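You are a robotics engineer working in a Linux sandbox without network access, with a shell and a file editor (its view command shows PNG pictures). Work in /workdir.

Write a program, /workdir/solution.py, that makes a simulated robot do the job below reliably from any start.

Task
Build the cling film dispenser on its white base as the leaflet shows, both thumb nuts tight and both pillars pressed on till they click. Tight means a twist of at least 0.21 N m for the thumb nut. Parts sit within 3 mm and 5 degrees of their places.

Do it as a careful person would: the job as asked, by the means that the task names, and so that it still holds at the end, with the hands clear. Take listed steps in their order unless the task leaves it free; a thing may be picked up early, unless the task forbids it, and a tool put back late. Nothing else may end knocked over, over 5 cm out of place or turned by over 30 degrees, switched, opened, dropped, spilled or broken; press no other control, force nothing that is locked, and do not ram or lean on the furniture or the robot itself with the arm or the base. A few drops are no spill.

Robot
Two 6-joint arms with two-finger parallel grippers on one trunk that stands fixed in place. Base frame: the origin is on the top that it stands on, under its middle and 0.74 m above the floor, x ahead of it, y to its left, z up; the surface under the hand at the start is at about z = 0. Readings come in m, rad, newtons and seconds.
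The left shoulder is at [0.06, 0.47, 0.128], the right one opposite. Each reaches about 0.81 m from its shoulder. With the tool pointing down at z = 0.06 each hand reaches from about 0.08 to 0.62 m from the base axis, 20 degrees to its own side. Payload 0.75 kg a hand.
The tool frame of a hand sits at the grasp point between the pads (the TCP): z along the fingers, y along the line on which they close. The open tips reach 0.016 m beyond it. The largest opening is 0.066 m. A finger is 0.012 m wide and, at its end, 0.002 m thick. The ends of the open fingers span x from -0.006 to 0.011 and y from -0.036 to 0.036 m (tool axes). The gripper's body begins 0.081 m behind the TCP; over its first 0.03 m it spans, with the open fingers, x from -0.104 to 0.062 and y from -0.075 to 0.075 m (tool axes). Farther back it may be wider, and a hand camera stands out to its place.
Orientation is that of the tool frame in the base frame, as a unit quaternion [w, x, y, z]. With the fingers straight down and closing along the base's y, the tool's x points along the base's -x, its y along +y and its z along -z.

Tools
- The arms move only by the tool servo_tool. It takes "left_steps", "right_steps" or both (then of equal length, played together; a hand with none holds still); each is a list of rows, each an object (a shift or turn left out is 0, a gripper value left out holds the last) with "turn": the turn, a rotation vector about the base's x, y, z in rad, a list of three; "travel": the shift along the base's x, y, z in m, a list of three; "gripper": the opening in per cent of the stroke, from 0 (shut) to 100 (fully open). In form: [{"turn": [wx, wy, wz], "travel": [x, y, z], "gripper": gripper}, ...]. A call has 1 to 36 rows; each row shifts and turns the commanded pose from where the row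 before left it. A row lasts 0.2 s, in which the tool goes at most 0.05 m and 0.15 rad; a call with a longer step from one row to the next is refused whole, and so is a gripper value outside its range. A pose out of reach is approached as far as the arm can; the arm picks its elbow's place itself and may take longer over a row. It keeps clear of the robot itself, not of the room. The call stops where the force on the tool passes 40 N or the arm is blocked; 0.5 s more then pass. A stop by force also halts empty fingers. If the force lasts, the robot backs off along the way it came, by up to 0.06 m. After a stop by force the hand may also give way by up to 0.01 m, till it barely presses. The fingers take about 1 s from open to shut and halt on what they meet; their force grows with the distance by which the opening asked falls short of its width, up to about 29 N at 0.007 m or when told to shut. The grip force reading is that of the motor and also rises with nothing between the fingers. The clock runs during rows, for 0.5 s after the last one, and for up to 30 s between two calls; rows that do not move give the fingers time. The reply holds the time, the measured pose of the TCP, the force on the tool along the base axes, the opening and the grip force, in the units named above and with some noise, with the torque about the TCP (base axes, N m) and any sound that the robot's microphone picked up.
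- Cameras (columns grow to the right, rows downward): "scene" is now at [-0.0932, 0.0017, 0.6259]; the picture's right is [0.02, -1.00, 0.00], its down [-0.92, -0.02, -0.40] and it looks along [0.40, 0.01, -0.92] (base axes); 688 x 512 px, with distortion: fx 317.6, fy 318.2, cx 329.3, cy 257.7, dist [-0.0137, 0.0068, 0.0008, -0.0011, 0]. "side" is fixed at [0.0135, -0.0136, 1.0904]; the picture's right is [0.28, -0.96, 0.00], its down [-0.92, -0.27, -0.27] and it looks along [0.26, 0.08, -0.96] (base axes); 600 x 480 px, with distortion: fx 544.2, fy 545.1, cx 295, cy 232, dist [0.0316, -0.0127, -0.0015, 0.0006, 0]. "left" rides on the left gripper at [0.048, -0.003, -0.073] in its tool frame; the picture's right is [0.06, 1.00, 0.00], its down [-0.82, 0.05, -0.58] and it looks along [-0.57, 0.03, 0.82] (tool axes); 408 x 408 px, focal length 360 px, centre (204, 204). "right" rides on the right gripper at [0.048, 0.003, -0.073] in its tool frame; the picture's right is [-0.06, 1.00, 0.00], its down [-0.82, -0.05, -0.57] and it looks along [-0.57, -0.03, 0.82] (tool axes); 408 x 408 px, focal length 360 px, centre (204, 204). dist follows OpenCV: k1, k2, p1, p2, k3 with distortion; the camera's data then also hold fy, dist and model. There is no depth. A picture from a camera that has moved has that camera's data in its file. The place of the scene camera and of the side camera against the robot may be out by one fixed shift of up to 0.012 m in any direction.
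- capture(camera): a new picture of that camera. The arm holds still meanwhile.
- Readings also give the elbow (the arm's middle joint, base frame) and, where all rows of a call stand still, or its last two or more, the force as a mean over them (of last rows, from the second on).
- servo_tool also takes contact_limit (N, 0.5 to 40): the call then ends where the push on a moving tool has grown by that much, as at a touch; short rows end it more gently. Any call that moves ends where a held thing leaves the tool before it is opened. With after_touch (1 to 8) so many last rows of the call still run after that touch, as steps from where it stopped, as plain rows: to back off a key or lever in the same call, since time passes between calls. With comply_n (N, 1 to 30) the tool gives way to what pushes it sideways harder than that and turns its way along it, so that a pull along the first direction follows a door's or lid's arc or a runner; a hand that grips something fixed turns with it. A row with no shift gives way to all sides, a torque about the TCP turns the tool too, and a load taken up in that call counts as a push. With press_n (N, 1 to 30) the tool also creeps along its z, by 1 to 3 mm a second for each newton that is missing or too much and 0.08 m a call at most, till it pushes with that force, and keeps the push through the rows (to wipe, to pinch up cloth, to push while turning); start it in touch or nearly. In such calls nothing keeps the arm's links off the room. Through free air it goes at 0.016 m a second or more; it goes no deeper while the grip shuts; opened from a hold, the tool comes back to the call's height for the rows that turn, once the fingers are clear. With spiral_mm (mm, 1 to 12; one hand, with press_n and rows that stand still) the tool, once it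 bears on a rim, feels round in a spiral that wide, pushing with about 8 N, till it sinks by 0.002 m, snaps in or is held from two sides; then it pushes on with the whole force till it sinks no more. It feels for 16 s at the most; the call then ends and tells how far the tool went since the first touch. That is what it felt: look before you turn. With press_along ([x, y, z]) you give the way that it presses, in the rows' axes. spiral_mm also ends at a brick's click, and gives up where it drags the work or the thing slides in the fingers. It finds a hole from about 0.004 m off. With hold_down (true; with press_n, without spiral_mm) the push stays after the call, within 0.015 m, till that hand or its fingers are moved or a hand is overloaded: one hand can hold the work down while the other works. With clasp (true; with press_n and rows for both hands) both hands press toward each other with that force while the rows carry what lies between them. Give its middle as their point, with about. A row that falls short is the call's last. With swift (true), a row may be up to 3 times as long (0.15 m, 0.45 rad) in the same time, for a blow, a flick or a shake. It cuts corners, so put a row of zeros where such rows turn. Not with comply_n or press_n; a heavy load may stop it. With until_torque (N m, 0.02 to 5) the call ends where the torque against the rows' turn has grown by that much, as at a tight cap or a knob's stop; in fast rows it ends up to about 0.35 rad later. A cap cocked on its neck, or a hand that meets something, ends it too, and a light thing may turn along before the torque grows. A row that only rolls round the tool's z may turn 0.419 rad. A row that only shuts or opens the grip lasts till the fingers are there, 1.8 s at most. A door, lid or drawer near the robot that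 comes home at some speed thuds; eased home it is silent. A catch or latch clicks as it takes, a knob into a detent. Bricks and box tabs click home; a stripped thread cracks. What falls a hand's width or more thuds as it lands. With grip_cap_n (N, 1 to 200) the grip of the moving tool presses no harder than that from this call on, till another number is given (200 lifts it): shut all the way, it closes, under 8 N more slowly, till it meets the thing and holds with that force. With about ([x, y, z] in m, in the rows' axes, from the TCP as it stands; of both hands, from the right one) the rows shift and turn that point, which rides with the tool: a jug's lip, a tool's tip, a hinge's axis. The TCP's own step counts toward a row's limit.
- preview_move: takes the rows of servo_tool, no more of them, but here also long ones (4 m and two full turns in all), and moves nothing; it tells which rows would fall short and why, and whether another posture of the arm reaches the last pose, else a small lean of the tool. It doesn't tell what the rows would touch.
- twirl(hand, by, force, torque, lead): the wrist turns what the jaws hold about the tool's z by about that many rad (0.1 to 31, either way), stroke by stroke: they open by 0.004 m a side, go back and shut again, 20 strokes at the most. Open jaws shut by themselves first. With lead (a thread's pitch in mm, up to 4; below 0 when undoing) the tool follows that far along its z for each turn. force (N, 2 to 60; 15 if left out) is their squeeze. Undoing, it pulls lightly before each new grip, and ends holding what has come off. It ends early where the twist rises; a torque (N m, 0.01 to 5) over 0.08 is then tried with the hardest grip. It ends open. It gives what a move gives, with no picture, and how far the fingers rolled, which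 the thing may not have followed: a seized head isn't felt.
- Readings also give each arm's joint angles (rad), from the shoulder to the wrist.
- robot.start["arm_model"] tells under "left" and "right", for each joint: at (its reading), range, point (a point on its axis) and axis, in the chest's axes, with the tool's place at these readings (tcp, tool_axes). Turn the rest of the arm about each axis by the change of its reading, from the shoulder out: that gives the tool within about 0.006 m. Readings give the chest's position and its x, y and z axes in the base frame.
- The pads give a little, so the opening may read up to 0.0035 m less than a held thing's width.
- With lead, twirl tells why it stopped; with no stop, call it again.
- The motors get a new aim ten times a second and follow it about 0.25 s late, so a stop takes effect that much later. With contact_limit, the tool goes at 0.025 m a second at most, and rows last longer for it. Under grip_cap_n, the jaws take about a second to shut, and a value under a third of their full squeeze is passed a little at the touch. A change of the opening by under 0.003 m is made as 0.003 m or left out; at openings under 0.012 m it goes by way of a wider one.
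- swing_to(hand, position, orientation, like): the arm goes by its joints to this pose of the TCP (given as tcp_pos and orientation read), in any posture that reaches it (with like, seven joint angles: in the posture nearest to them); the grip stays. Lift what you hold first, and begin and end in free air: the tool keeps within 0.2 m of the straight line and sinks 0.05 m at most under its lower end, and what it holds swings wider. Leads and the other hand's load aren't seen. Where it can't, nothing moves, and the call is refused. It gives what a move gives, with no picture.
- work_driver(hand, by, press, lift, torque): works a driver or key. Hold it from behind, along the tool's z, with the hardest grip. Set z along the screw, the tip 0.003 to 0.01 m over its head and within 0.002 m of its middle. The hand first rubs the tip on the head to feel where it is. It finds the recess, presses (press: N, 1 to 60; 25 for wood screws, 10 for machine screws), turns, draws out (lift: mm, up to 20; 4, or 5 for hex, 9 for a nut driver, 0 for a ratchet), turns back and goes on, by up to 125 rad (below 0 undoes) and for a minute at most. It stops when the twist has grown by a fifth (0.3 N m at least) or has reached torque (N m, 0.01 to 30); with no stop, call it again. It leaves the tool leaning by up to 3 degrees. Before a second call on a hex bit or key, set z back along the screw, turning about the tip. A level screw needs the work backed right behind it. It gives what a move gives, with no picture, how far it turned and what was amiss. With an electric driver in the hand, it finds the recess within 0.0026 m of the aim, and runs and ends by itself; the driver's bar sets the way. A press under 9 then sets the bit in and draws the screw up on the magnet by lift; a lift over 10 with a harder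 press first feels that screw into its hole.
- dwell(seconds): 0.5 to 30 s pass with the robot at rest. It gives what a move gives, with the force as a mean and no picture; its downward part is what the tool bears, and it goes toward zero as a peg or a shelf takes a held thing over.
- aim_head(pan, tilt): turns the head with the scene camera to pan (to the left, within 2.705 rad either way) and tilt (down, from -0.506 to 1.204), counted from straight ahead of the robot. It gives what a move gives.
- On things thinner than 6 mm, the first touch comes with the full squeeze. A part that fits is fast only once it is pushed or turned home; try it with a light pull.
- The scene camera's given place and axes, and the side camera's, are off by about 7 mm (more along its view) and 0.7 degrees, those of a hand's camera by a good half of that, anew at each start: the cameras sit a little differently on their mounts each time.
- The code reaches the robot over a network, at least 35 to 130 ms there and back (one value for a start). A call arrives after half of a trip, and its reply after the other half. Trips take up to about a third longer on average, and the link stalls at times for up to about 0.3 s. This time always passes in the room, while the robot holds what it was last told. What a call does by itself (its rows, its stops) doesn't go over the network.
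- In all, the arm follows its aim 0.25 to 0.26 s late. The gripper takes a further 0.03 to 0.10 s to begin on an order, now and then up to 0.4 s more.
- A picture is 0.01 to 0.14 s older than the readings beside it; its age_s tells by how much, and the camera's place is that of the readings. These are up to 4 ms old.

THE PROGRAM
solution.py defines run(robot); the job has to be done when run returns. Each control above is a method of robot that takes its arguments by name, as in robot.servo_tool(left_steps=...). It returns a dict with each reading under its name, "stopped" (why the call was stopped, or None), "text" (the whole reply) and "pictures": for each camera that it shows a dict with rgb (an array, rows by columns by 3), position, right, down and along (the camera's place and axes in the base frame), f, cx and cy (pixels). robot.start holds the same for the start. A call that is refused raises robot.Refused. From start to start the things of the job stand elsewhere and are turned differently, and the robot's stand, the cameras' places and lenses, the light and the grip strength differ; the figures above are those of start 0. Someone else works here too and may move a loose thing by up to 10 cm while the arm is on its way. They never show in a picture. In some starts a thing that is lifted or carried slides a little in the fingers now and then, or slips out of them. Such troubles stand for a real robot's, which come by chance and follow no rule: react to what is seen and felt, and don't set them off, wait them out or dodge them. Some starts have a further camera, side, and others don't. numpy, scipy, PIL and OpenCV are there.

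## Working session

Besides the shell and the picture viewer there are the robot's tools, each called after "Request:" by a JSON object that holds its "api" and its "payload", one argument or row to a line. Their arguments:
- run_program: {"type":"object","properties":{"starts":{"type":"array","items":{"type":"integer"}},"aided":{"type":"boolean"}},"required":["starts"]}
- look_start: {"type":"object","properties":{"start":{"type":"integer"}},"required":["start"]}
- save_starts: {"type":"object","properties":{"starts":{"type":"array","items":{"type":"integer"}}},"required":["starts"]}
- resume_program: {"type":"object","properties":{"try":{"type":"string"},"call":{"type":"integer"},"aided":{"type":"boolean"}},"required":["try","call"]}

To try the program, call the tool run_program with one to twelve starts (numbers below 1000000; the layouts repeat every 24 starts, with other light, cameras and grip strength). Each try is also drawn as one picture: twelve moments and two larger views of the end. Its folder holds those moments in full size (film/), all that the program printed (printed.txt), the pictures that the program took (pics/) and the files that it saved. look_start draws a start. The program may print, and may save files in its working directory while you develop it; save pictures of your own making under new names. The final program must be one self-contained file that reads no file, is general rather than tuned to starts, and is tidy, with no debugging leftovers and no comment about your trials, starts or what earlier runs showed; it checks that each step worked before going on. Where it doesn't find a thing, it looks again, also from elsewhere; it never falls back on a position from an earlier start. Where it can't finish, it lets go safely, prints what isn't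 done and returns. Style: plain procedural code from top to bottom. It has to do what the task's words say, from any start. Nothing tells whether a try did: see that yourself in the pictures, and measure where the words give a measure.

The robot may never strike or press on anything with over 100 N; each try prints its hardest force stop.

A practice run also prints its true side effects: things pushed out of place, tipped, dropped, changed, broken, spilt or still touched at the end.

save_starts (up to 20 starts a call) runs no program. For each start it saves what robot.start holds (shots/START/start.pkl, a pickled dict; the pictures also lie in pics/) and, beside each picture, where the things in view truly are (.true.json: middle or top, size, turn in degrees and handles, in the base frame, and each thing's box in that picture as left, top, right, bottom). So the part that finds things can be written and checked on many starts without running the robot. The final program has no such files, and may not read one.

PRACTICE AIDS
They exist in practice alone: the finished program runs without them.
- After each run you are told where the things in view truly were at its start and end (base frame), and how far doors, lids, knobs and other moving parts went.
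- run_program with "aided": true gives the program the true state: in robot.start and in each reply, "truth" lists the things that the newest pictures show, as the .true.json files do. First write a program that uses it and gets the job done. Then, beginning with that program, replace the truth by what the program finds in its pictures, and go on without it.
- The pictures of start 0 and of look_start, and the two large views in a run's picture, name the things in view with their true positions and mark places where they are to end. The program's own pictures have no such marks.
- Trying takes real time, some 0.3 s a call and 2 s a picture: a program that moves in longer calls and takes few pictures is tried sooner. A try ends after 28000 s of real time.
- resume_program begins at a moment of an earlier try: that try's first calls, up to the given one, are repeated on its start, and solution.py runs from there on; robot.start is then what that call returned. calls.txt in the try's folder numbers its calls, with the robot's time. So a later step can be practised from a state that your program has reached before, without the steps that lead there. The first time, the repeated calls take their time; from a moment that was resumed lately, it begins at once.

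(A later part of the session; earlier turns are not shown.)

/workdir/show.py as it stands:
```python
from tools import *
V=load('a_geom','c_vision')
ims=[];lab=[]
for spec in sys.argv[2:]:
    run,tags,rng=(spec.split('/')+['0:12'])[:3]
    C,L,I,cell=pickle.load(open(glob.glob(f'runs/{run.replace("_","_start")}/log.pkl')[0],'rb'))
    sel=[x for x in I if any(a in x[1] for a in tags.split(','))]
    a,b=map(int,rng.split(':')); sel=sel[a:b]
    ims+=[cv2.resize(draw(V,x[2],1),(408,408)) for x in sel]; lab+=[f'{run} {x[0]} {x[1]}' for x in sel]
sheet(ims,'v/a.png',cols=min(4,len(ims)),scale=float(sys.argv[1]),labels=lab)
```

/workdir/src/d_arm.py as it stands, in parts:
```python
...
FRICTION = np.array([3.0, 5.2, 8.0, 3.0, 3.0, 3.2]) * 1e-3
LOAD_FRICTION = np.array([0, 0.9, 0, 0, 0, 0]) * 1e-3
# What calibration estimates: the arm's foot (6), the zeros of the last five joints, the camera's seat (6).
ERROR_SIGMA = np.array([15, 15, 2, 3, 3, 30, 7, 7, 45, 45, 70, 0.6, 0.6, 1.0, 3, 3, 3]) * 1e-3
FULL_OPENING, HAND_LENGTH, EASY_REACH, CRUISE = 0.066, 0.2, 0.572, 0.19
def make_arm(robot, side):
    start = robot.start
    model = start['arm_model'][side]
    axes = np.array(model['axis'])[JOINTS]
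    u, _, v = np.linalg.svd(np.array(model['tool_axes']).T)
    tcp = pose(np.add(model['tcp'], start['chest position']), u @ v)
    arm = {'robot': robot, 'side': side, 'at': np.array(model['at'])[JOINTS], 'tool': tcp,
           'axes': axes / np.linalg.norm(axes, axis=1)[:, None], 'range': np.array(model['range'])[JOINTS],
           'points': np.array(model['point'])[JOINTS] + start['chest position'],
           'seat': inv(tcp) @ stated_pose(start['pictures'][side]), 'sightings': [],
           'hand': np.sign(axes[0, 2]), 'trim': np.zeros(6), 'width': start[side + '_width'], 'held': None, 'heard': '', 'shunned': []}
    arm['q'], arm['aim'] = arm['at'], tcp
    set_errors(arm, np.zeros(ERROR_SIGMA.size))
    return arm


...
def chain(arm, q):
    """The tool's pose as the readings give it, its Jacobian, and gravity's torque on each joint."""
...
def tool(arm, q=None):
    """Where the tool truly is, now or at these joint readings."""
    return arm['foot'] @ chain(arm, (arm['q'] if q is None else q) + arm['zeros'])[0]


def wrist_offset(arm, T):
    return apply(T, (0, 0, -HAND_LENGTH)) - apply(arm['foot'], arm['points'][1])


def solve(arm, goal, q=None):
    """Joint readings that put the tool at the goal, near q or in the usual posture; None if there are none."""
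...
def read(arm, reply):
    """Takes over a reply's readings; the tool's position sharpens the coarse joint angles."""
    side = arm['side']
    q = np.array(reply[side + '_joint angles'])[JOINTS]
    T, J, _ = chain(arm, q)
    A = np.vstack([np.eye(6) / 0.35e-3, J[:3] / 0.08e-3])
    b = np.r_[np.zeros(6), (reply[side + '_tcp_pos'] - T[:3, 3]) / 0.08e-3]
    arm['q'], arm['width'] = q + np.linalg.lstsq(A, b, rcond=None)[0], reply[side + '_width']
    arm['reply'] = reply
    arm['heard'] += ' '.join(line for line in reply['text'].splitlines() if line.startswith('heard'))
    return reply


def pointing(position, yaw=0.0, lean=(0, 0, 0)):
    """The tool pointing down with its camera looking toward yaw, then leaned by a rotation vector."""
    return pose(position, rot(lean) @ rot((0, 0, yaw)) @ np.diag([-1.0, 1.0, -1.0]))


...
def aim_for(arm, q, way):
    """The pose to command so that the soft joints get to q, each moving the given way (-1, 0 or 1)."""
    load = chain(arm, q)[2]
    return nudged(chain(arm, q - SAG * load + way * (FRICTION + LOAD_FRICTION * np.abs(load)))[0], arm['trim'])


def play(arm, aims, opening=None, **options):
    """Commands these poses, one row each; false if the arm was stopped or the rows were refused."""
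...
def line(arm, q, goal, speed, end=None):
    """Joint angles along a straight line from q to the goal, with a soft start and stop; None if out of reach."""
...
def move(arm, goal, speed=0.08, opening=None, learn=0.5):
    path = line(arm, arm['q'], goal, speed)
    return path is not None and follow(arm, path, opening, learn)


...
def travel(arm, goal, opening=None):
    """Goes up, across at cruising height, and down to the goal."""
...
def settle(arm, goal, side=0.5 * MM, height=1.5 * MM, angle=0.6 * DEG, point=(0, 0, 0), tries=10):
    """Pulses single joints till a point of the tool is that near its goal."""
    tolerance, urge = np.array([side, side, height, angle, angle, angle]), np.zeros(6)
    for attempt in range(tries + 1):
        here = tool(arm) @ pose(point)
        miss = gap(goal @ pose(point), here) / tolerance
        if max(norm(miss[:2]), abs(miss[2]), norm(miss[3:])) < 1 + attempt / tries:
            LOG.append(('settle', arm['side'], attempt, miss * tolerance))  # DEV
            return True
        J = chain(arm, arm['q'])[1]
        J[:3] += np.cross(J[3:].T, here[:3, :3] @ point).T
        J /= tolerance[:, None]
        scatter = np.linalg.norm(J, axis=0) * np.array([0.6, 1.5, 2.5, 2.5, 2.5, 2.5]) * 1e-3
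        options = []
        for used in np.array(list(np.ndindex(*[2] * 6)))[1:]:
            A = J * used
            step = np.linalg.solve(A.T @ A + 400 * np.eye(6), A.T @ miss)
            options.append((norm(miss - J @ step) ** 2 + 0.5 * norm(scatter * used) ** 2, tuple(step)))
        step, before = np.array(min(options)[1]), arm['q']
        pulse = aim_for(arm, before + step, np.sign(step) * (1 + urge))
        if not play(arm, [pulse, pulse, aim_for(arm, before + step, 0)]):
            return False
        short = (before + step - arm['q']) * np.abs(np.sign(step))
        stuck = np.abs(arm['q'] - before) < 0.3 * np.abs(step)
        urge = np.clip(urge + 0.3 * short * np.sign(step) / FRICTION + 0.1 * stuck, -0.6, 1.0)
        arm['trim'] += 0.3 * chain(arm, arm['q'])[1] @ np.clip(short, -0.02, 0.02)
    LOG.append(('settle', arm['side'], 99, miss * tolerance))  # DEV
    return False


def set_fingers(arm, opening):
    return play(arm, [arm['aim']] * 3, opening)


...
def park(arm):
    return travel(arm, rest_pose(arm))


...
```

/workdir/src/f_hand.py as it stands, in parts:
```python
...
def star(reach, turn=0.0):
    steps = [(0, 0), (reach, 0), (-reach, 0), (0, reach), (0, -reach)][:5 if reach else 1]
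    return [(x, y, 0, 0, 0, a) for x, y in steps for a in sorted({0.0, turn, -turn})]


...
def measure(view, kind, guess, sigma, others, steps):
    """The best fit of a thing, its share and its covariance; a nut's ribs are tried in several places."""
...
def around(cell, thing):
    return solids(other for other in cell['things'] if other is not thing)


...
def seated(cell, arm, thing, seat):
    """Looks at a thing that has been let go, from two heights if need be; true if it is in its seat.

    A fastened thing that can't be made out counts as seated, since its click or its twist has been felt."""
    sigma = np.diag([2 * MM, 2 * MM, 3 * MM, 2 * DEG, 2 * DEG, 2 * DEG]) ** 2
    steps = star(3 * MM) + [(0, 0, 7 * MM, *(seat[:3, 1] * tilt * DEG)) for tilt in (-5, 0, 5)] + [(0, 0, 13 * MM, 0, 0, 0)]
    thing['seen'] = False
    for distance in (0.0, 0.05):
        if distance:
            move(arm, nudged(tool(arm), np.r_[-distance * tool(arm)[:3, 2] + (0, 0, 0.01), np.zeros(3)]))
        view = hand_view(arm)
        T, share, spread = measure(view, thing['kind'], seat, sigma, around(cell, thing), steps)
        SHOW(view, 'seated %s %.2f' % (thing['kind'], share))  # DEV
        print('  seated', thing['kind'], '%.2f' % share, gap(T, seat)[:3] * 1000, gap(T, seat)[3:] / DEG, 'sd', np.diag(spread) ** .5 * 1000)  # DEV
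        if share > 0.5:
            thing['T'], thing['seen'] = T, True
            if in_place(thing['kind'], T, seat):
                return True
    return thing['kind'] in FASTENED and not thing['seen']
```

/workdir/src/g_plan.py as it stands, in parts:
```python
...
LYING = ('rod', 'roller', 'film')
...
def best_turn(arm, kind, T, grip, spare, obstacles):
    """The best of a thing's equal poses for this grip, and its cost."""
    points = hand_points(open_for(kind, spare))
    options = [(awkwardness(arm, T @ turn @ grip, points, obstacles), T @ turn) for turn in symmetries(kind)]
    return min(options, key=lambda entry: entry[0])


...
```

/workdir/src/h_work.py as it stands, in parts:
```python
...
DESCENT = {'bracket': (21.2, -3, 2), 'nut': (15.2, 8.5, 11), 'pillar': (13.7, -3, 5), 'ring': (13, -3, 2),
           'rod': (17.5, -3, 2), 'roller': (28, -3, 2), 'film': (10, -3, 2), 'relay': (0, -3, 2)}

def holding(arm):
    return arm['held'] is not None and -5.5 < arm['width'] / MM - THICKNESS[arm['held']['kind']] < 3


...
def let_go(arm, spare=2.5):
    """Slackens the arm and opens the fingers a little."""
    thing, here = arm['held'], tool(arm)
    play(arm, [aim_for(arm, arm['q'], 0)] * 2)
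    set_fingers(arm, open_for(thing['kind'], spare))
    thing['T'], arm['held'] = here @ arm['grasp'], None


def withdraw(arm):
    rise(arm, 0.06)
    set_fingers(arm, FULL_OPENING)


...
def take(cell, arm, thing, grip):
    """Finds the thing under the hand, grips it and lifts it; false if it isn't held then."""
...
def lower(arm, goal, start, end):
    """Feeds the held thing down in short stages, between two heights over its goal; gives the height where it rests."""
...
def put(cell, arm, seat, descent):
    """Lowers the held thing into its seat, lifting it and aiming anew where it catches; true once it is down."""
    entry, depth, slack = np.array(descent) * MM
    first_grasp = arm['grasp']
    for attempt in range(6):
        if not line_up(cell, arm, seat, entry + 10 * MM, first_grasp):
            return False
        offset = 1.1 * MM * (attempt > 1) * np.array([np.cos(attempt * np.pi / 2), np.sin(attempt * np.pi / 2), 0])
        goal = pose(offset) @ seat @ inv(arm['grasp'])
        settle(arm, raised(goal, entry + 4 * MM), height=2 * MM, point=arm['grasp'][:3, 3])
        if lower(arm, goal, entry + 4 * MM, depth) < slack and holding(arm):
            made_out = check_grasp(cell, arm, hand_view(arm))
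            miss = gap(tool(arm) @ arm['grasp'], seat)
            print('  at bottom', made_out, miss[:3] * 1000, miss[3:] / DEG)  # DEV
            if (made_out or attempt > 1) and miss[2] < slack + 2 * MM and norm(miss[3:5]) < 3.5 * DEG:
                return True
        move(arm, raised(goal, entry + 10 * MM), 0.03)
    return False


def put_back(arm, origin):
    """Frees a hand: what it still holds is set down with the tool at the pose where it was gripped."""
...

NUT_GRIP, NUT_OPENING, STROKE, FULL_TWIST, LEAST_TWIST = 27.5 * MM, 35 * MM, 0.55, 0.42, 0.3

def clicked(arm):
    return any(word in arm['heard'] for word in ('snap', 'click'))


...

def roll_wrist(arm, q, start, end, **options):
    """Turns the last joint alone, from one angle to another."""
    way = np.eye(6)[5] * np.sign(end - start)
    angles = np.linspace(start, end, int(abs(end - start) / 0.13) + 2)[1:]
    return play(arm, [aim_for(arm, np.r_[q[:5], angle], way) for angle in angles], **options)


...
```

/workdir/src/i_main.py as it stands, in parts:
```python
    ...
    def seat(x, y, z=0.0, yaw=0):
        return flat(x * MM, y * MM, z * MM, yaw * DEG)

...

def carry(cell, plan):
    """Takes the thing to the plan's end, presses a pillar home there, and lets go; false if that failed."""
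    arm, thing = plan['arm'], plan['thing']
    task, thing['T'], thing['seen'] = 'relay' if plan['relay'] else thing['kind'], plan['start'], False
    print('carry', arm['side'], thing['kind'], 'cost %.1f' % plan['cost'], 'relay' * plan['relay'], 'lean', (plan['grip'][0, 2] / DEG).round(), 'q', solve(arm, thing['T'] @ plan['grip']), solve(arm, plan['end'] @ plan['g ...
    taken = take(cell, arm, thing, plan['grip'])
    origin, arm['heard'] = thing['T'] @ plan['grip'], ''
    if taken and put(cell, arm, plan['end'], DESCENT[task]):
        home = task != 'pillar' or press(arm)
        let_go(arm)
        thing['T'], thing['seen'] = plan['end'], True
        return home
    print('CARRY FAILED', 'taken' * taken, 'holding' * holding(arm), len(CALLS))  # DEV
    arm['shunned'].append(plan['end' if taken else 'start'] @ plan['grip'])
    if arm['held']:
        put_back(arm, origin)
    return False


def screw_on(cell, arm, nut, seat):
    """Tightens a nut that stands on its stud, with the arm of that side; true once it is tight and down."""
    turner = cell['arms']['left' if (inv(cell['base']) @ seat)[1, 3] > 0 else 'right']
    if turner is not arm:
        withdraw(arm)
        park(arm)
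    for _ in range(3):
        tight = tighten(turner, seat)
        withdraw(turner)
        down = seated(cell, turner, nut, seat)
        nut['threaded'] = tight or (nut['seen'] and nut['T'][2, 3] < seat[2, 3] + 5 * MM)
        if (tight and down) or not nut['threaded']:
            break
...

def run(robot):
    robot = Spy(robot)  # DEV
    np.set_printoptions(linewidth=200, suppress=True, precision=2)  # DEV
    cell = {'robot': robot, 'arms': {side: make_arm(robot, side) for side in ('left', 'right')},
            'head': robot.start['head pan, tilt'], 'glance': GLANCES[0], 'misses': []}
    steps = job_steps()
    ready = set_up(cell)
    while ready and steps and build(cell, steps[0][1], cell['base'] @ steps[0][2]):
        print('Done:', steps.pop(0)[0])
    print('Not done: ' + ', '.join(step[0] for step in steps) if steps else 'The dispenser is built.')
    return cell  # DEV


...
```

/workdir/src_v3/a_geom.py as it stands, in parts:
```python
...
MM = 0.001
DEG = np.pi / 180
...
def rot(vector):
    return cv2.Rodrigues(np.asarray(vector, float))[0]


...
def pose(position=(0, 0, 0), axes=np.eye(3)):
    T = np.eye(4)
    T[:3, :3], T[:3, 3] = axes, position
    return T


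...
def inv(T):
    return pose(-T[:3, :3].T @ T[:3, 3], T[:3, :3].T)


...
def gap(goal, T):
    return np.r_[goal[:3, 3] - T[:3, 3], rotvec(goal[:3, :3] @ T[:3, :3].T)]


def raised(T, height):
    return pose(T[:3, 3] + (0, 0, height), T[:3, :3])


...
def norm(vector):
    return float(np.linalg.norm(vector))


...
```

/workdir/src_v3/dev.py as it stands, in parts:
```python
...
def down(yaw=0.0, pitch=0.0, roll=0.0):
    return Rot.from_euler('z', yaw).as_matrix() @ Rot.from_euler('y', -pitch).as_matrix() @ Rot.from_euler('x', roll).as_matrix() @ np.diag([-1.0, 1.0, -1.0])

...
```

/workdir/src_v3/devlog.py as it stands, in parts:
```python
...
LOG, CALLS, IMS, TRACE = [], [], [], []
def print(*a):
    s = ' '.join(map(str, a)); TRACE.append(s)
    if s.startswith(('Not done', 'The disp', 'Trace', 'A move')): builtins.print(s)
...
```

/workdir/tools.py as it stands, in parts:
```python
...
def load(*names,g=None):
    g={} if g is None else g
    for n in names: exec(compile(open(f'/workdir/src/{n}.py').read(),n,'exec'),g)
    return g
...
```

```bash
cd /workdir && for s in 9 22; do echo "== $s"; awk '/^carry/{if(n>1)print buf; buf=""; n=0} /^   lower/{if(!p)n++;p=1} !/^   lower/{p=0} !/base |survey|stroke|load|STOPPED|>>/{buf=buf"\n"substr($0,1,125)} END{if(n>1)print buf}' runs/015_start$s/trace.txt | grep -v "fit_held.* 4.0 " | head -75; done
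```

```text
== 9

carry right bracket cost 4.4  lean -20.0 q [ 0.45  0.29  1.75 -0.12  0.78 -2.63] [ 1.03  0.5   1.38 -0.26  1.11 -1.97] 85
  locate bracket 0.94 [-2.31  3.4  -0.58] [ 0.35 -0.15  0.3 ] sd [0.11 0.09 0.28]
  gripped bracket w 5.5 [0.67 0.18 0.63] [ 0.08 -0.23  0.06]
   fit_held bracket 0.7 0.92 [ 0.43 -0.06  0.66] [-0.35 -0.25 -0.01] w 5.5
   fit_held bracket 0.4 0.92 [0.24 0.07 0.3 ] [ 0.08 -0.23  0.11] w 5.5
   lower 19.6 [-1.25  0.5  20.89] [-0.01 -0.4   0.41]
   lower 13.9 [-1.49  0.62 20.55] [ 0.13 -0.55  0.62]
   fit_held bracket 0.4 0.95 [ 0.12 -0.02 -0.11] [-0.37 -0.33 -0.05] w 5.5
   lower 19.6 [-0.66 -0.36 18.98] [-0.14 -0.12  0.22]
   lower 13.9 [-0.65 -0.74 14.4 ] [-0.05  0.03 -0.18]
   lower 8.3 [-0.76 -1.12  8.25] [-0.15  0.09 -0.1 ]
   lower 2.6 [-0.91 -1.24  4.59] [-0.17 -0.06 -0.17]
   lower -3.0 [-0.66 -0.34  0.26] [ 0.19 -0.27  0.22]
   fit_held bracket 0.4 0.97 [-0.02 -0.02  0.04] [-0.08 -0.4   0.12] w 5.5
  at bottom True [-0.8  -0.1   0.22] [0.16 0.13 0.09]
  seated bracket 0.97 [-0.71 -0.55 -1.14] [-0.36  0.39  0.1 ] sd [0.1  0.11 0.38 1.94 3.97 1.16]
Done: right side bracket

carry left rod cost 4.3  lean 10.0 q [ 0.06  0.11  2.14  0.22  0.82 -1.27] [ 0.82  0.65  1.09  0.12  1.27 -0.75] 617
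  locate rod 1.00 [ 1.13 -3.42 -0.04] [0.04 0.01 0.87] sd [0.21 0.48 0.34]
  locate rod 1.00 [-0.17 -0.   -0.07] [ 0.08  0.04 -0.  ] sd [0.17 0.41 0.29]
  gripped rod w 12.0 [-0.18 -0.81  0.13] [-0.12  0.08  0.15]
   fit_held rod 0.7 1.00 [ 0.   -0.06  0.05] [0.02 0.08 0.26] w 12.0
   fit_held rod 0.4 1.00 [-0.01  0.09 -0.  ] [-0.02 -0.   -0.18] w 12.0
   lower 16.6 [-0.25 -0.43 16.61] [-0.01 -0.   -0.05]
   lower 11.7 [ 0.34 -1.05 10.54] [0.07 0.06 0.03]
   lower 6.8 [ 0.93 -1.69  7.51] [-0.34 -0.17 -0.37]
   lower 1.9 [ 1.04 -2.    6.39] [-0.38 -0.36 -0.45]
   fit_held rod 0.4 1.00 [-0.14  0.08 -0.23] [-0.02 -0.36 -0.17] w 12.0
   lower 16.6 [ 0.49 -1.39 15.29] [ 0.01 -0.16 -0.1 ]
   lower 11.7 [ 1.12 -1.31 11.74] [-0.22 -0.29 -0.02]
   lower 6.8 [-0.14 -0.19  8.3 ] [-0.08 -0.04 -0.32]
   lower 1.9 [ 0.22 -0.13  3.42] [-0.23 -0.2  -0.06]
   lower -3.0 [ 0.08 -0.24 -0.49] [-0.42 -0.3  -0.14]
   fit_held rod 0.4 1.00 [0.22 0.03 0.34] [-0.01  0.55 -0.06] w 12.0
  at bottom True [ 0.14 -0.14 -0.85] [ 0.13 -0.29 -0.07]
  seated rod 1.00 [ 0.1   0.65 -0.96] [-0.82 -0.01 -0.04] sd [ 0.06  1.4   0.95 19.04 34.82  1.77]
Done: far rod

carry left rod cost 2.0  lean 0.0 q [ 0.58 -0.23  2.54 -0.    0.83 -0.59] [ 1.1   0.46  1.42 -0.17  1.18 -0.38] 658
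  locate rod 0.96 [ 1.24 -2.07 -0.01] [0.02 0.01 0.15] sd [0.21 0.47 0.34]
  locate rod 1.00 [0.08 0.07 0.01] [ 0.06  0.02 -0.07] sd [0.16 0.39 0.29]
  gripped rod w 12.0 [-0.03  0.43  0.31] [-0.15 -0.02 -0.03]
   fit_held rod 0.7 0.97 [ 0.25  0.09 -0.28] [-0.03  0.07 -0.04] w 12.0
   fit_held rod 0.4 0.96 [ 0.08  0.   -0.1 ] [-0.    0.03 -0.01] w 12.0
   lower 16.6 [ 0.51  0.84 16.41] [-0.02  0.15 -0.12]
   lower 11.7 [ 0.67  1.89 12.23] [ 0.09 -0.05 -0.22]
   lower 6.8 [0.39 1.93 7.94] [ 0.25 -0.17 -0.48]
   lower 1.9 [0.5  1.76 6.43] [ 0.15 -0.21 -0.53]
   fit_held rod 0.4 0.80 [-0.   -0.01 -0.13] [0.   0.53 0.48] w 12.0
SLID 681
   fit_held rod 0.4 0.96 [-0.02  0.    0.03] [-0.    0.03 -0.02] w 12.0
   lower 16.6 [-0.59  0.87 16.14] [0.21 0.05 0.19]
   lower 11.7 [-0.82  0.05 12.85] [-0.02  0.1   0.23]
   lower 6.8 [ 0.1  -0.13  9.35] [-0.16 -0.22 -0.17]
   lower 1.9 [-0.   -0.18  6.31] [-0.29 -0.36  0.02]
   fit_held rod 0.4 0.82 [0.   0.03 0.11] [-0.01 -0.52 -0.24] w 12.0
SLID 692
   fit_held rod 0.4 0.95 [0.02 0.01 0.02] [-0.    0.   -0.02] w 12.0
   lower 16.6 [ 1.12  0.09 18.04] [-0.01 -0.12  0.06]
   lower 11.7 [ 0.91 -0.9  12.94] [-0.18 -0.24  0.11]
   lower 6.8 [ 1.29 -1.43  9.65] [-0.47 -0.4  -0.05]
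   lower 1.9 [ 1.31 -0.74  6.39] [-0.53 -0.37  0.19]
   fit_held rod 0.4 0.88 [-0.01  0.01 -0.06] [ 0.   -0.79 -0.17] w 12.0
   lower 16.6 [ 1.03  0.37 16.62] [ 0.01 -0.17 -0.01]
   lower 11.7 [-0.28  0.01 12.12] [ 0.   -0.12 -0.22]
   lower 6.8 [0.67 0.1  6.82] [-0.16 -0.13  0.08]
   lower 1.9 [0.68 0.15 6.48] [-0.22 -0.54  0.04]
   fit_held rod 0.4 0.87 [-0.01 -0.01 -0.01] [ 0.   -0.67 -0.06] w 12.0
   lower 16.6 [ 0.89 -0.23 16.83] [ 0.03 -0.07 -0.03]
   lower 11.7 [-0.6  -0.41 11.91] [-0.01  0.03 -0.11]
   lower 6.8 [-0.49 -0.53  7.99] [-0.1  -0.03 -0.03]
   lower 1.9 [-0.36 -0.47  6.29] [-0.26 -0.29  0.04]
   fit_held rod 0.4 0.88 [-0.03 -0.   -0.13] [-0.   -0.87 -0.06] w 12.0
== 22

carry left bracket cost 1.0  lean 10.0 q [ 1.08  0.62  1.15 -0.13  1.33  1.13] [ 0.77  0.2   1.82 -0.11  1.03  0.86] 59
  locate bracket 1.00 [ 0.61  2.65 -0.02] [0.08 0.18 0.01] sd [0.21 0.12 0.29]
  gripped bracket w 5.6 [-0.02 -0.16  1.43] [ 0.12 -0.06 -0.01]
   fit_held bracket 0.7 0.90 [ 0.21  0.05 -0.51] [ 0.09  0.05 -0.02] w 5.6
   fit_held bracket 0.4 0.93 [ 0.01  0.02 -0.09] [ 0.03 -0.02 -0.08] w 5.6
   lower 19.6 [-0.53  0.37 18.1 ] [ 0.14 -0.11 -0.21]
   lower 13.9 [-0.32 -0.01 13.1 ] [-0.   -0.11  0.13]
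   lower 8.3 [0.13 0.4  6.49] [ 0.18  0.16 -0.11]
   lower 2.6 [ 0.49 -0.26  2.7 ] [-0.06 -0.01  0.01]
   lower -3.0 [ 0.62 -1.55  2.89] [-0.27 -0.63 -0.12]
   fit_held bracket 0.4 0.80 [ 0.76 -0.16  0.07] [-0.28  0.77 -0.1 ] w 5.6
SLID 77
   fit_held bracket 0.4 0.95 [0.02 0.   0.35] [-0.02 -0.08  0.05] w 5.6
   lower 19.6 [-0.65  0.68 17.84] [ 0.04  0.17 -0.09]
   lower 13.9 [ 0.44 -0.52 12.45] [ 0.24 -0.   -0.21]
   lower 8.3 [ 0.02 -0.49  7.89] [ 0.2   0.06 -0.15]
   lower 2.6 [0.02 0.25 2.56] [ 0.07  0.04 -0.07]
   lower -3.0 [ 0.26 -0.5  -0.68] [-0.02 -0.17 -0.12]
   fit_held bracket 0.4 0.91 [-0.1  -0.09 -0.16] [-0.1   0.24  0.04] w 5.6
  at bottom True [ 0.25 -0.49 -0.5 ] [ 0.08  0.07 -0.14]
  seated bracket 0.99 [ 1.46  0.02 -1.75] [ 0.37  0.47 -0.14] sd [0.24 0.11 0.47 1.74 5.69 1.97]
Done: left side bracket

carry right bracket cost 3.1  lean -10.0 q [ 0.59  0.32  1.68 -0.12  1.07  1.07] [ 1.03  0.75  0.9  -0.11  1.42  1.1 ] 96
  locate bracket 0.97 [0.18 2.14 0.  ] [-0.01  0.02  0.39] sd [0.15 0.12 0.29]
  gripped bracket w 5.6 [-0.4   0.34 -0.18] [0.21 0.   0.04]
   fit_held bracket 0.7 0.94 [0.3  0.06 0.13] [0.17 0.17 0.03] w 5.6
   fit_held bracket 0.4 0.83 [0.97 0.06 1.51] [-1.2   1.    0.54] w 5.6
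SLID 107
   lower 19.6 [-0.37  1.21 20.7 ] [ 0.15 -0.23  0.4 ]
   lower 13.9 [-1.1   3.49 18.76] [ 0.88 -0.59  0.7 ]
   fit_held bracket 0.4 0.81 [-0.03  0.12 -0.56] [ 1.06  0.09 -0.1 ] w 5.6
   lower 19.6 [-0.28 -0.61 19.72] [-0.38  0.05 -0.04]
   lower 13.9 [-0.97 -0.79 13.89] [-0.29  0.18 -0.26]
   lower 8.3 [-0.12 -0.63  8.87] [-0.26  0.16 -0.03]
   lower 2.6 [ 0.13 -0.13  3.48] [-0.04  0.05  0.17]
   lower -3.0 [-0.19  0.2   1.04] [ 0.09 -0.24  0.27]
   fit_held bracket 0.4 0.88 [-0.02 -0.02  0.2 ] [0.09 0.14 0.13] w 5.6
  at bottom True [0.02 0.23 0.85] [ 0.02 -0.11  0.13]
  seated bracket 0.98 [-1.32 -0.17  2.18] [ 0.55 -0.45  0.17] sd [ 0.34  0.13  0.62  1.91 10.97  1.78]
Done: right side bracket

carry left pillar cost 0.0  lean 0.0 q [1.39 0.61 1.32 0.03 1.25 0.09] [ 1.    0.16  2.01  0.03  1.   -0.03] 453
  locate pillar 1.00 [ 2.15 -0.45 -0.03] [-0.07  0.02  0.07] sd [0.19 0.25 0.33]
  gripped pillar w 18.4 [ 1.28 -0.08  0.  ] [ 0.04 -0.39  0.39]
   fit_held pillar 0.7 0.90 [-0.28  0.16  0.04] [ 0.46 -0.16  0.03] w 18.4
   fit_held pillar 0.4 0.95 [ 0.51 -0.2   0.68] [-0.14 -0.22 -0.  ] w 18.4
   lower 12.5 [-0.15  0.35 12.72] [ 0.23 -0.01  0.05]
   lower 7.4 [-0.64 -0.18  7.18] [ 0.03  0.1  -0.07]
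   lower 2.2 [-0.56  0.09  1.9 ] [ 0.33 -0.07 -0.07]
   lower -3.0 [-0.45  0.03  0.09] [ 0.03 -0.   -0.15]
   fit_held pillar 0.4 0.93 [-0.08  0.05  0.02] [-0.03  0.02 -0.  ] w 18.4
  at bottom True [-0.35  0.03  0.07] [ 0.07 -0.02 -0.15]
  seated pillar 1.00 [ 0.02 -0.19 -0.29] [-0.11 -0.13 -0.04] sd [ 0.38  0.42  1.28 11.72 10.79 33.43]
Done: left pillar
```

```bash
cd /workdir && for d in runs/014_start* runs/015_start*; do echo -n "$(basename $d): "; awk '/^carry/{side=$2; low=1} /heard: snap/{snap=1} /^   press/{gsub(/[\[\],]/," "); if($7>f)f=$7; if(!snap){l=sqrt($5*$5+$6*$6); z=$4}; n++} /^Done.*pillar|NOT BUILT/{if(n||snap)printf "%s %s F=%.0f lat=%.0f dz=%.1f n=%d | ",substr(side,1,1),snap?"snap":"NONE",f,l,z,n; f=0;n=0;snap=0;l=0;z=0}' $d/trace.txt; echo; done; grep -A22 "NOT BUILT  529" runs/015_start2/trace.txt | cut -c1-130;  awk '/^carry left rod cost 2.0/{f=1} f' runs/015_start9/trace.txt | grep -v "base \|fit_held" | sed -n 26,40p | cut -c1-130
```

```text
014_start10: 
014_start11: r NONE F=28 lat=14 dz=-1.3 n=12 | l snap F=16 lat=5 dz=-0.1 n=3 | r snap F=20 lat=7 dz=-0.7 n=6 | 
014_start12: r snap F=27 lat=6 dz=-2.5 n=12 | r snap F=30 lat=6 dz=-3.5 n=8 | 
014_start13: l snap F=23 lat=9 dz=-2.4 n=6 | r snap F=23 lat=4 dz=-3.6 n=9 | 
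014_start14: r NONE F=27 lat=13 dz=-1.6 n=12 | l snap F=21 lat=4 dz=-0.7 n=3 | r snap F=25 lat=2 dz=-4.2 n=10 | 
014_start15: r NONE F=26 lat=11 dz=-2.3 n=12 | l snap F=21 lat=5 dz=-0.7 n=5 | r snap F=29 lat=11 dz=-0.8 n=8 | 
014_start16: r snap F=16 lat=2 dz=-0.4 n=5 | r snap F=19 lat=4 dz=-0.2 n=3 | 
014_start3: l snap F=20 lat=7 dz=-1.0 n=5 | r snap F=16 lat=3 dz=-0.2 n=4 | 
014_start4: r NONE F=28 lat=11 dz=-1.9 n=12 | l snap F=28 lat=6 dz=-4.7 n=7 | r snap F=20 lat=2 dz=-1.0 n=6 | 
014_start7: l snap F=31 lat=13 dz=-2.2 n=6 | r snap F=20 lat=5 dz=-0.6 n=6 | 
014_start8: r snap F=28 lat=15 dz=-1.7 n=12 | r snap F=16 lat=6 dz=-0.2 n=4 | 
014_start9: 
015_start1: r snap F=18 lat=4 dz=-0.4 n=5 | r snap F=18 lat=5 dz=0.0 n=3 | 
015_start10: l snap F=24 lat=7 dz=-3.1 n=6 | r snap F=22 lat=3 dz=-2.8 n=10 | 
015_start17: r snap F=17 lat=1 dz=-0.7 n=5 | r snap F=23 lat=7 dz=-0.9 n=5 | 
015_start18: r snap F=20 lat=2 dz=-0.9 n=7 | r snap F=19 lat=6 dz=-0.1 n=3 | 
015_start19: r NONE F=26 lat=12 dz=-2.5 n=12 | l snap F=20 lat=4 dz=-0.5 n=4 | r snap F=23 lat=9 dz=-0.4 n=7 | 
015_start2: r NONE F=22 lat=1 dz=-3.0 n=12 | l snap F=24 lat=6 dz=-2.3 n=6 | r snap F=22 lat=4 dz=-3.7 n=9 | 
015_start20: l snap F=30 lat=18 dz=-1.9 n=5 | r snap F=12 lat=0 dz=-0.3 n=4 | 
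015_start21: l snap F=17 lat=6 dz=-0.2 n=3 | r snap F=19 lat=3 dz=-0.6 n=5 | 
015_start22: l snap F=0 lat=0 dz=0.0 n=0 | r snap F=15 lat=1 dz=-0.6 n=4 | 
015_start23: r snap F=20 lat=9 dz=-0.5 n=9 | r snap F=21 lat=7 dz=-0.5 n=6 | 
015_start5: r snap F=15 lat=2 dz=-0.9 n=7 | r snap F=23 lat=9 dz=-0.5 n=6 | 
015_start9: l snap F=19 lat=5 dz=-0.1 n=3 | r snap F=23 lat=6 dz=-3.8 n=9 | 
NOT BUILT  529
survey rin(270,-388,106;0.1) pil(159,-161,0;0.3) rod(327,405,73;0.1) rod(494,354,73;0.1) fil(567,336,73;0.3) rol(380,387,73;0.2) r
carry left pillar cost 0.0  lean 0.0 q [ 1.09  0.27  1.83 -0.01  1.04 -0.07] [ 1.09  0.27  1.83 -0.01  1.04 -0.07] 530
  locate pillar 0.98 [-0.06 -0.75  0.03] [0.   0.04 0.01] sd [0.26 0.26 0.33]
  gripped pillar w 18.5 [ 0.03 -0.35 -0.61] [-0.12  0.22  0.5 ]
   fit_held pillar 0.7 0.84 [ 0.09  0.19 -0.31] [ 0.05  0.5  -0.06] w 18.5
   fit_held pillar 0.4 0.96 [-0.02  0.01  0.01] [-0.01  0.03 -0.01] w 18.5
   fit_held pillar 4.0 0.96 [-0.13  0.03  0.16] [-0.01  0.17 -0.01] w 18.5
  base left 0.90 [-0.37  0.14  0.25] [-0.04 -0.01 -0.05]
   lower 12.5 [-0.62 -0.32 11.62] [0.1  0.16 0.25]
   lower 7.4 [-0.08 -0.1   6.84] [-0.1  -0.17  0.13]
   lower 2.2 [-0.3  -0.08  2.71] [-0.17  0.01  0.08]
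   lower -3.0 [-0.16 -0.29  0.2 ] [-0.1  -0.07  0.09]
   fit_held pillar 0.4 0.89 [0.01 0.07 0.13] [ 0.01 -0.25  0.  ] w 18.5
   fit_held pillar 4.0 0.89 [-0.04  0.07  0.08] [-0.01 -0.58 -0.01] w 18.5
  at bottom True [-0.01 -0.42  0.07] [-0.33 -0.18  0.08]
   press [ 0.   -0.08  0.09] [-1.2, 2.1, 5.2]
   press [ 0.32 -0.54 -0.25] [-1.8, 4.5, 13.6]
   press [ 0.63 -1.21 -0.93] [-2.9, 4.5, 18.8]
   press [ 0.7  -1.27 -1.33] [-1.8, 5.1, 20.9]
   press [ 0.87 -1.73 -2.33] [-3.0, 4.9, 20.8]
   >> 553 servo_tool ['heard: snap']
   press [ 0.72 -1.34 -3.94] [-2.1, 2.8, 24.2]
   lower 1.9 [-0.36 -0.47  6.29] [-0.26 -0.29  0.04]
   lower 16.6 [ 0.32  0.73 16.34] [ 0.1   0.04 -0.07]
   lower 11.7 [ 0.03  0.   12.72] [ 0.   -0.19 -0.06]
   lower 6.8 [0.59 0.66 6.16] [-0.03  0.1   0.04]
   lower 1.9 [1.11 0.97 3.03] [-0.08 -0.22  0.11]
   lower -3.0 [ 0.36  0.98 -0.03] [-0.15 -0.29 -0.19]
  at bottom True [0.38 2.09 0.02] [-0.21 -0.29 -0.6 ]
  seated rod 1.00 [ 1.03  0.88 -0.34] [-0.55  0.06 -0.64] sd [ 0.11  1.27  0.83 17.25 34.47  2.36]
Done: near rod
survey fil(465,442,111;0.1)
carry left film cost 0.8  lean 0.0 q [ 0.07  0.31  1.8  -0.    1.03 -1.1 ] [ 0.94  0.61  1.04 -0.    1.49 -0.59] 740
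  locate film 1.00 [ 0.91 -2.82 -0.01] [ 0.03  0.01 -0.42] sd [0.13 0.19 0.26]
  locate film 0.99 [ 0.11  0.36 -0.46] [-0.03  0.01  0.08] sd [0.1  0.25 0.12]
  gripped film w 59.3 [ 0.7   0.51 -0.55] [ 0.02 -0.44  0.07]
   lower 8.3 [ 0.14 -0.25  8.14] [-0.01 -0.   -0.01]
```

```bash
cd /workdir && grep -B8 "Done: left pillar" runs/015_start22/trace.txt | cut -c1-110 | grep -v fit_held; cat > an30.py <<'E'
from tools import *
V=load('a_geom','devlog','b_shapes','c_vision','d_arm'); globals().update({k:v for k,v in V.items() if k!='print'})
np.set_printoptions(precision=2,suppress=True,linewidth=200)
X=[];Y=[]
for run in sorted(glob.glob('runs/01[45]_start*')):
    C,L,I,cell=pickle.load(open(run+'/log.pkl','rb'))
    seq=[]
    for k,(name,kw,r) in enumerate(C):
        side=[s for s in('left','right') if s+'_steps' in kw]
        rows=kw[side[0]+'_steps'] if side else []
        ok=len(rows)==2 and abs(rows[0]['travel'][2]+.003)<1e-6
        if ok: seq.append((side[0],rows[0],r))
        elif len(seq)>2:
            s=seq[0][0]; arm=cell['arms'][s]; cmd=np.zeros(6); D=[]
            for _,row,r in seq:
                read(arm,r); J=chain(arm,arm['q'])[1]; cmd+=np.linalg.solve(J,np.r_[row['travel'],row['turn']])
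                D.append((cmd-arm['q'],-J.T@np.r_[r[s+'_wrist_force'],r[s+'_moment']]))
            D=np.array(D[:-1]); D-=D.mean(0); X+=list(D[:,0]); Y+=list(D[:,1]); seq=[]
        else: seq=[]
X=np.array(X);Y=np.array(Y); print(len(X))
for j in range(6):
    k=X[:,j]@Y[:,j]/(X[:,j]@X[:,j]); print(j,'k %.1f'%k,'sd x %.1f mrad'%(X[:,j].std()*1e3),'sd tau %.2f res %.2f'%(Y[:,j].std(),(Y[:,j]-k*X[:,j]).std()))
E
python an30.py
```

```text
   lower 7.4 [-0.64 -0.18  7.18] [ 0.03  0.1  -0.07]
   lower 2.2 [-0.56  0.09  1.9 ] [ 0.33 -0.07 -0.07]
   >> 469 servo_tool ['heard: snap']
   lower -3.0 [-0.45  0.03  0.09] [ 0.03 -0.   -0.15]
  at bottom True [-0.35  0.03  0.07] [ 0.07 -0.02 -0.15]
  seated pillar 1.00 [ 0.02 -0.19 -0.29] [-0.11 -0.13 -0.04] sd [ 0.38  0.42  1.28 11.72 10.79 33.43]
Done: left pillar
282
0 k 30.7 sd x 0.5 mrad sd tau 0.25 res 0.25
1 k 267.5 sd x 9.2 mrad sd tau 2.59 res 0.77
2 k 212.3 sd x 4.2 mrad sd tau 1.13 res 0.69
3 k 5.0 sd x 0.8 mrad sd tau 0.09 res 0.09
4 k 70.2 sd x 3.7 mrad sd tau 0.37 res 0.26
5 k -0.2 sd x 1.2 mrad sd tau 0.02 res 0.02
```

```bash
cd /workdir && python show.py 1 "015_23/seated bracket/0:4" "015_22/seated bracket/0:2" "015_9/seated bracket/0:2"; grep -h "seated" runs/015_start*/trace.txt | tr -d '[]' | awk '{k=$2; z=$6; l=sqrt($4*$4+$5*$5); t=sqrt($7*$7+$8*$8+$9*$9); if(z<0)z=-z; if(z>Z[k])Z[k]=z; if(l>L[k])L[k]=l; if(t>A[k])A[k]=t; if(!(k in S)||$3<S[k])S[k]=$3} END{for(k in Z) print k,"z",Z[k],"lat",L[k],"ang",A[k],"minshare",S[k]}'
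```

```text
rod z 1.5 lat 1.58373 ang 1.14647 minshare 0.98
pillar z 1.48 lat 1.00896 ang 0.268887 minshare 0.91
nut z 1. lat 0.728011 ang 2.99174 minshare 0.82
film z 1. lat 1.8058 ang 0.725396 minshare 1.00
ring z 0.49 lat 1.38405 ang 0.440341 minshare 0.92
roller z 0.9 lat 0.802309 ang 0.627853 minshare 1.00
bracket z 3.39 lat 2.81555 ang 1.18313 minshare 0.91
```

View /workdir/v/a.png

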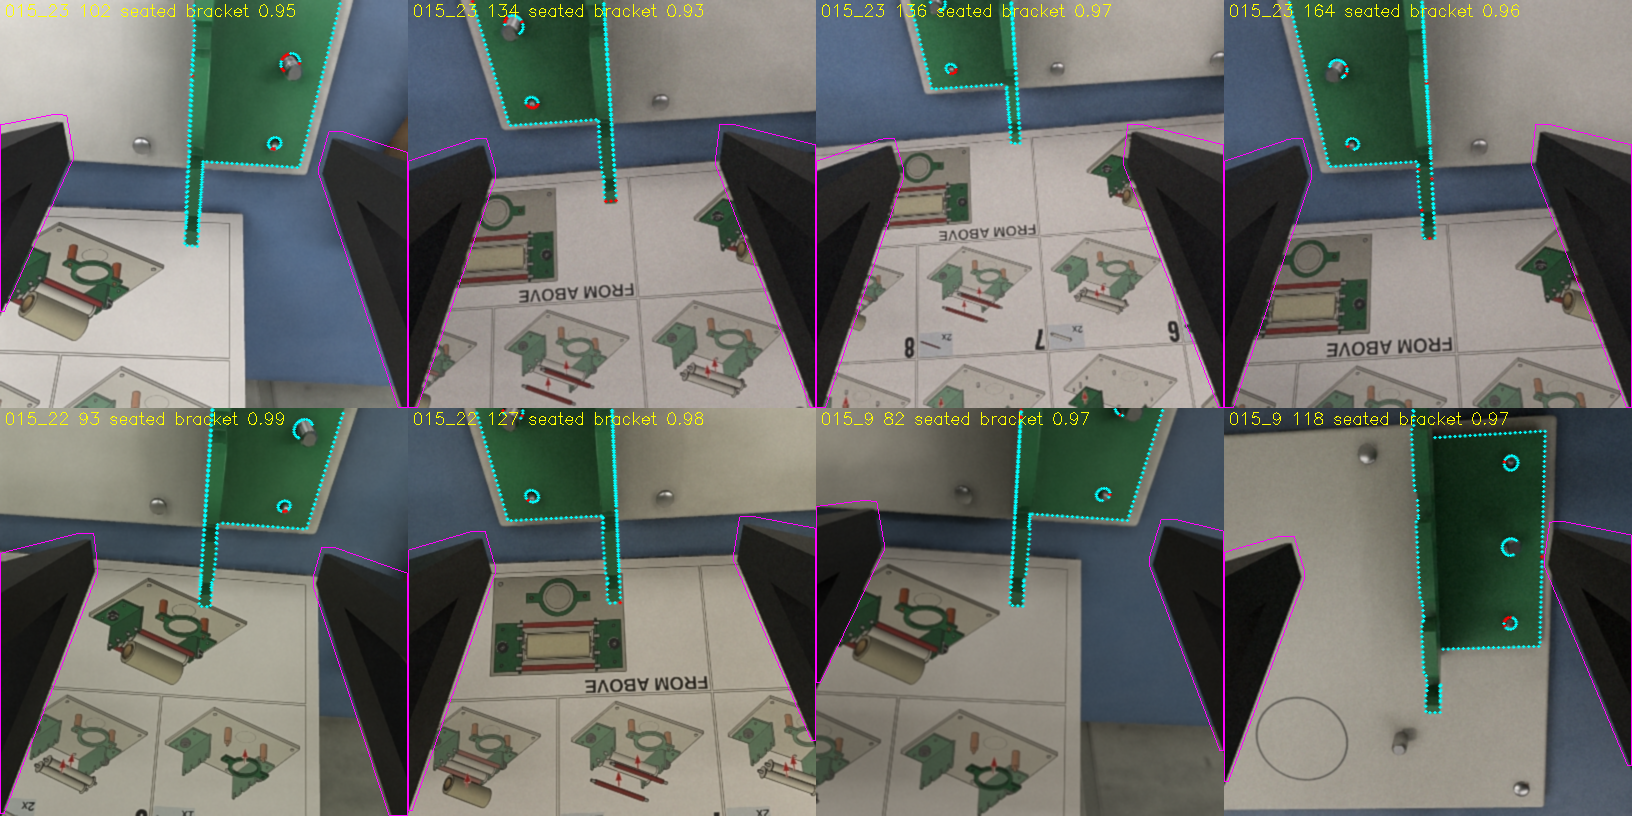

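```bash
cd /workdir && rm -rf src_v4 && cp -r src src_v4 && cat > ed.py <<'E'
def sub(f,a,b):
    s=open('src/'+f+'.py').read(); assert s.count(a)==1,(f,a,s.count(a)); open('src/'+f+'.py','w').write(s.replace(a,b))
def cut(f,a,b,new):
    s=open('src/'+f+'.py').read(); i=s.index(a); j=s.index(b,i) if b else len(s); open('src/'+f+'.py','w').write(s[:i]+new+s[j:])
E
python - <<'E'
from ed import *
sub('f_hand',"""        T, share, spread = measure(view, thing['kind'], seat, sigma, around(cell, thing), steps)
""","""        T, share, spread = measure(view, thing['kind'], seat, sigma, around(cell, thing), steps)
        level, level_share, _ = measure(view, thing['kind'], seat, sigma * np.diag([1, 1, 0.01, 0.02, 0.02, 1]),
                                        around(cell, thing), star(0))
        print('  level %.2f loose %.2f' % (level_share, share), gap(T, seat)[:3] * 1000)  # DEV
        if level_share > share - 0.08:
            T, share = level, level_share
""")
sub('d_arm',"""LOAD_FRICTION = np.array([0, 0.9, 0, 0, 0, 0]) * 1e-3
""","""LOAD_FRICTION = np.array([0, 0.9, 0, 0, 0, 0]) * 1e-3
STIFFNESS = np.array([250, 265, 212, 70, 70, 9])
""")
sub('d_arm',"""def wrist_offset(""","""def jacobian(arm, point):
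    \"\"\"How the joints shift and turn this point of the tool.\"\"\"
    T, J, _ = chain(arm, arm['q'])
    J[:3] += np.cross(J[3:].T, T[:3, :3] @ point).T
    return J


def wrist_offset(""")
sub('d_arm',"""        here = tool(arm) @ pose(point)
        miss = gap(goal @ pose(point), here) / tolerance
""","""        miss = gap(goal @ pose(point), tool(arm) @ pose(point)) / tolerance
""")
sub('d_arm',"""        J = chain(arm, arm['q'])[1]
        J[:3] += np.cross(J[3:].T, here[:3, :3] @ point).T
        J /= tolerance[:, None]
""","""        J = jacobian(arm, point) / tolerance[:, None]
""")
sub('d_arm',"""    arm['reply'] = reply
    arm['heard'] += ' '.join(line for line in reply['text'].splitlines() if line.startswith('heard'))
""","""    arm['reply'] = reply
    arm['clicked'] |= any(line.startswith('heard') and ('snap' in line or 'click' in line) for line in reply['text'].splitlines())
""")
sub('d_arm',"'heard': ''","'clicked': False")
sub('h_work',"""'rod': (17.5, -3, 2), 'roller': (28, -3, 2),""","""'rod': (17.5, -3, 8), 'roller': (28, -3, 8),""")
sub('h_work',"""        if lower(arm, goal, entry + 4 * MM, depth) < slack and holding(arm):
""","""        down = lower(arm, goal, entry + 4 * MM, depth) < slack
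        if kind == 'pillar' and arm['clicked']:
            return True
        if down and holding(arm):
""")
sub('h_work',"""    first_grasp = arm['grasp']
""","""    kind, first_grasp, arm['clicked'] = arm['held']['kind'], arm['grasp'], False
""")
sub('h_work',"""            if (made_out or attempt > 1) and miss[2] < slack + 2 * MM and norm(miss[3:5]) < 3.5 * DEG:
""","""            centred = kind not in LYING or abs(miss[:3] @ seat[:3, 0]) < 1.3 * MM
            if (made_out and centred or attempt > 1) and miss[2] < slack + 2 * MM and norm(miss[3:5]) < 3.5 * DEG:
""")
sub('h_work',"""        offset = 1.1 * MM * (attempt > 1) * np.array([np.cos(attempt * np.pi / 2), np.sin(attempt * np.pi / 2), 0])
""","""        offset = 1.1 * MM * (attempt > 1) * (kind != 'film') * rot((0, 0, attempt * np.pi / 2))[:, 0]
""")
cut('h_work',"NUT_GRIP, NUT_OPENING","def roll_wrist",'''FINGERTIP, SPIGOT_GRIP, SPIGOT_OPENING = np.array([4.5, 0, 16]) * MM, 47.5 * MM, 26 * MM
NUT_GRIP, NUT_OPENING, STROKE, FULL_TWIST, LEAST_TWIST = 27.5 * MM, 35 * MM, 0.55, 0.42, 0.3


def press(cell, arm, pillar, seat):
    """Holds a pillar by its spigot, fingertips at its shoulder, and pushes ever harder; true once it has clicked."""
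    grip = pointing((0, 0, SPIGOT_GRIP)) @ pose(-FINGERTIP)
    goal = best_turn(arm, 'pillar', seat, grip, 3, around(cell, pillar))[1] @ grip
    if not travel(arm, raised(goal, 0.025), SPIGOT_OPENING):
        return False
    settle(arm, raised(goal, 0.02), 1.0 * MM, 5 * MM, 1.0 * DEG, tries=4)
    if not move(arm, goal, 0.035, learn=0.3):
        return False
    settle(arm, goal, 0.7 * MM, 1.2 * MM, 1.0 * DEG, FINGERTIP)
    set_fingers(arm, 0)
    start = tool(arm)  # DEV
    print('  spigot w %.1f' % (arm['width'] * 1000), gap(start, goal)[:3] * 1000)  # DEV
    arm['clicked'], q, bend = False, arm['q'], -jacobian(arm, FINGERTIP)[2] / STIFFNESS
    for force in range(4, 35, 3):
        if arm['clicked'] or not 4 * MM < arm['width'] < 10 * MM:
            break
        if not play(arm, [aim_for(arm, q + force * bend, np.clip(force * bend / FRICTION, -1, 1))] * 3):
            break
        print('   press', gap(tool(arm), start)[:3] * 1000, arm['reply'][arm['side'] + '_wrist_force'], force)  # DEV
    play(arm, [aim_for(arm, arm['q'], 0)] * 2)
    set_fingers(arm, SPIGOT_OPENING)
    return arm['clicked']


''')
cut('i_main','def carry(','def run(','''def carry(cell, plan):
    """Takes the thing to the plan's end and lets it go there; false if that failed."""
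    arm, thing = plan['arm'], plan['thing']
    thing['T'], thing['seen'] = plan['start'], False
    print('carry', arm['side'], thing['kind'], 'cost %.1f' % plan['cost'], 'relay' * plan['relay'], 'lean', (plan['grip'][0, 2] / DEG).round(), 'q', solve(arm, thing['T'] @ plan['grip']), solve(arm, plan['end'] @ plan['grip']), len(CALLS))  # DEV
    taken = take(cell, arm, thing, plan['grip'])
    origin = thing['T'] @ plan['grip']
    if taken and put(cell, arm, plan['end'], DESCENT['relay' if plan['relay'] else thing['kind']]):
        let_go(arm)
        thing['T'], thing['seen'] = plan['end'], True
        return True
    print('CARRY FAILED', 'taken' * taken, 'holding' * holding(arm), len(CALLS))  # DEV
    arm['shunned'].append(plan['end' if taken else 'start'] @ plan['grip'])
    if arm['held']:
        put_back(arm, origin)
    return False


def fasten(cell, carrier, thing, seat):
    """Tightens a nut or presses a pillar home, with the arm of that side; true once it is fast and down."""
    arm = cell['arms']['left' if (inv(cell['base']) @ seat)[1, 3] > 0 else 'right']
    is_nut, fast = thing['kind'] == 'nut', carrier['clicked']
    if arm is not carrier:
        withdraw(carrier)
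        park(carrier)
    if fast and not is_nut:
        ...
    park(arm)


''')
E
git diff --stat 2>/dev/null | tail -1; echo
```

```text
(no output)
```

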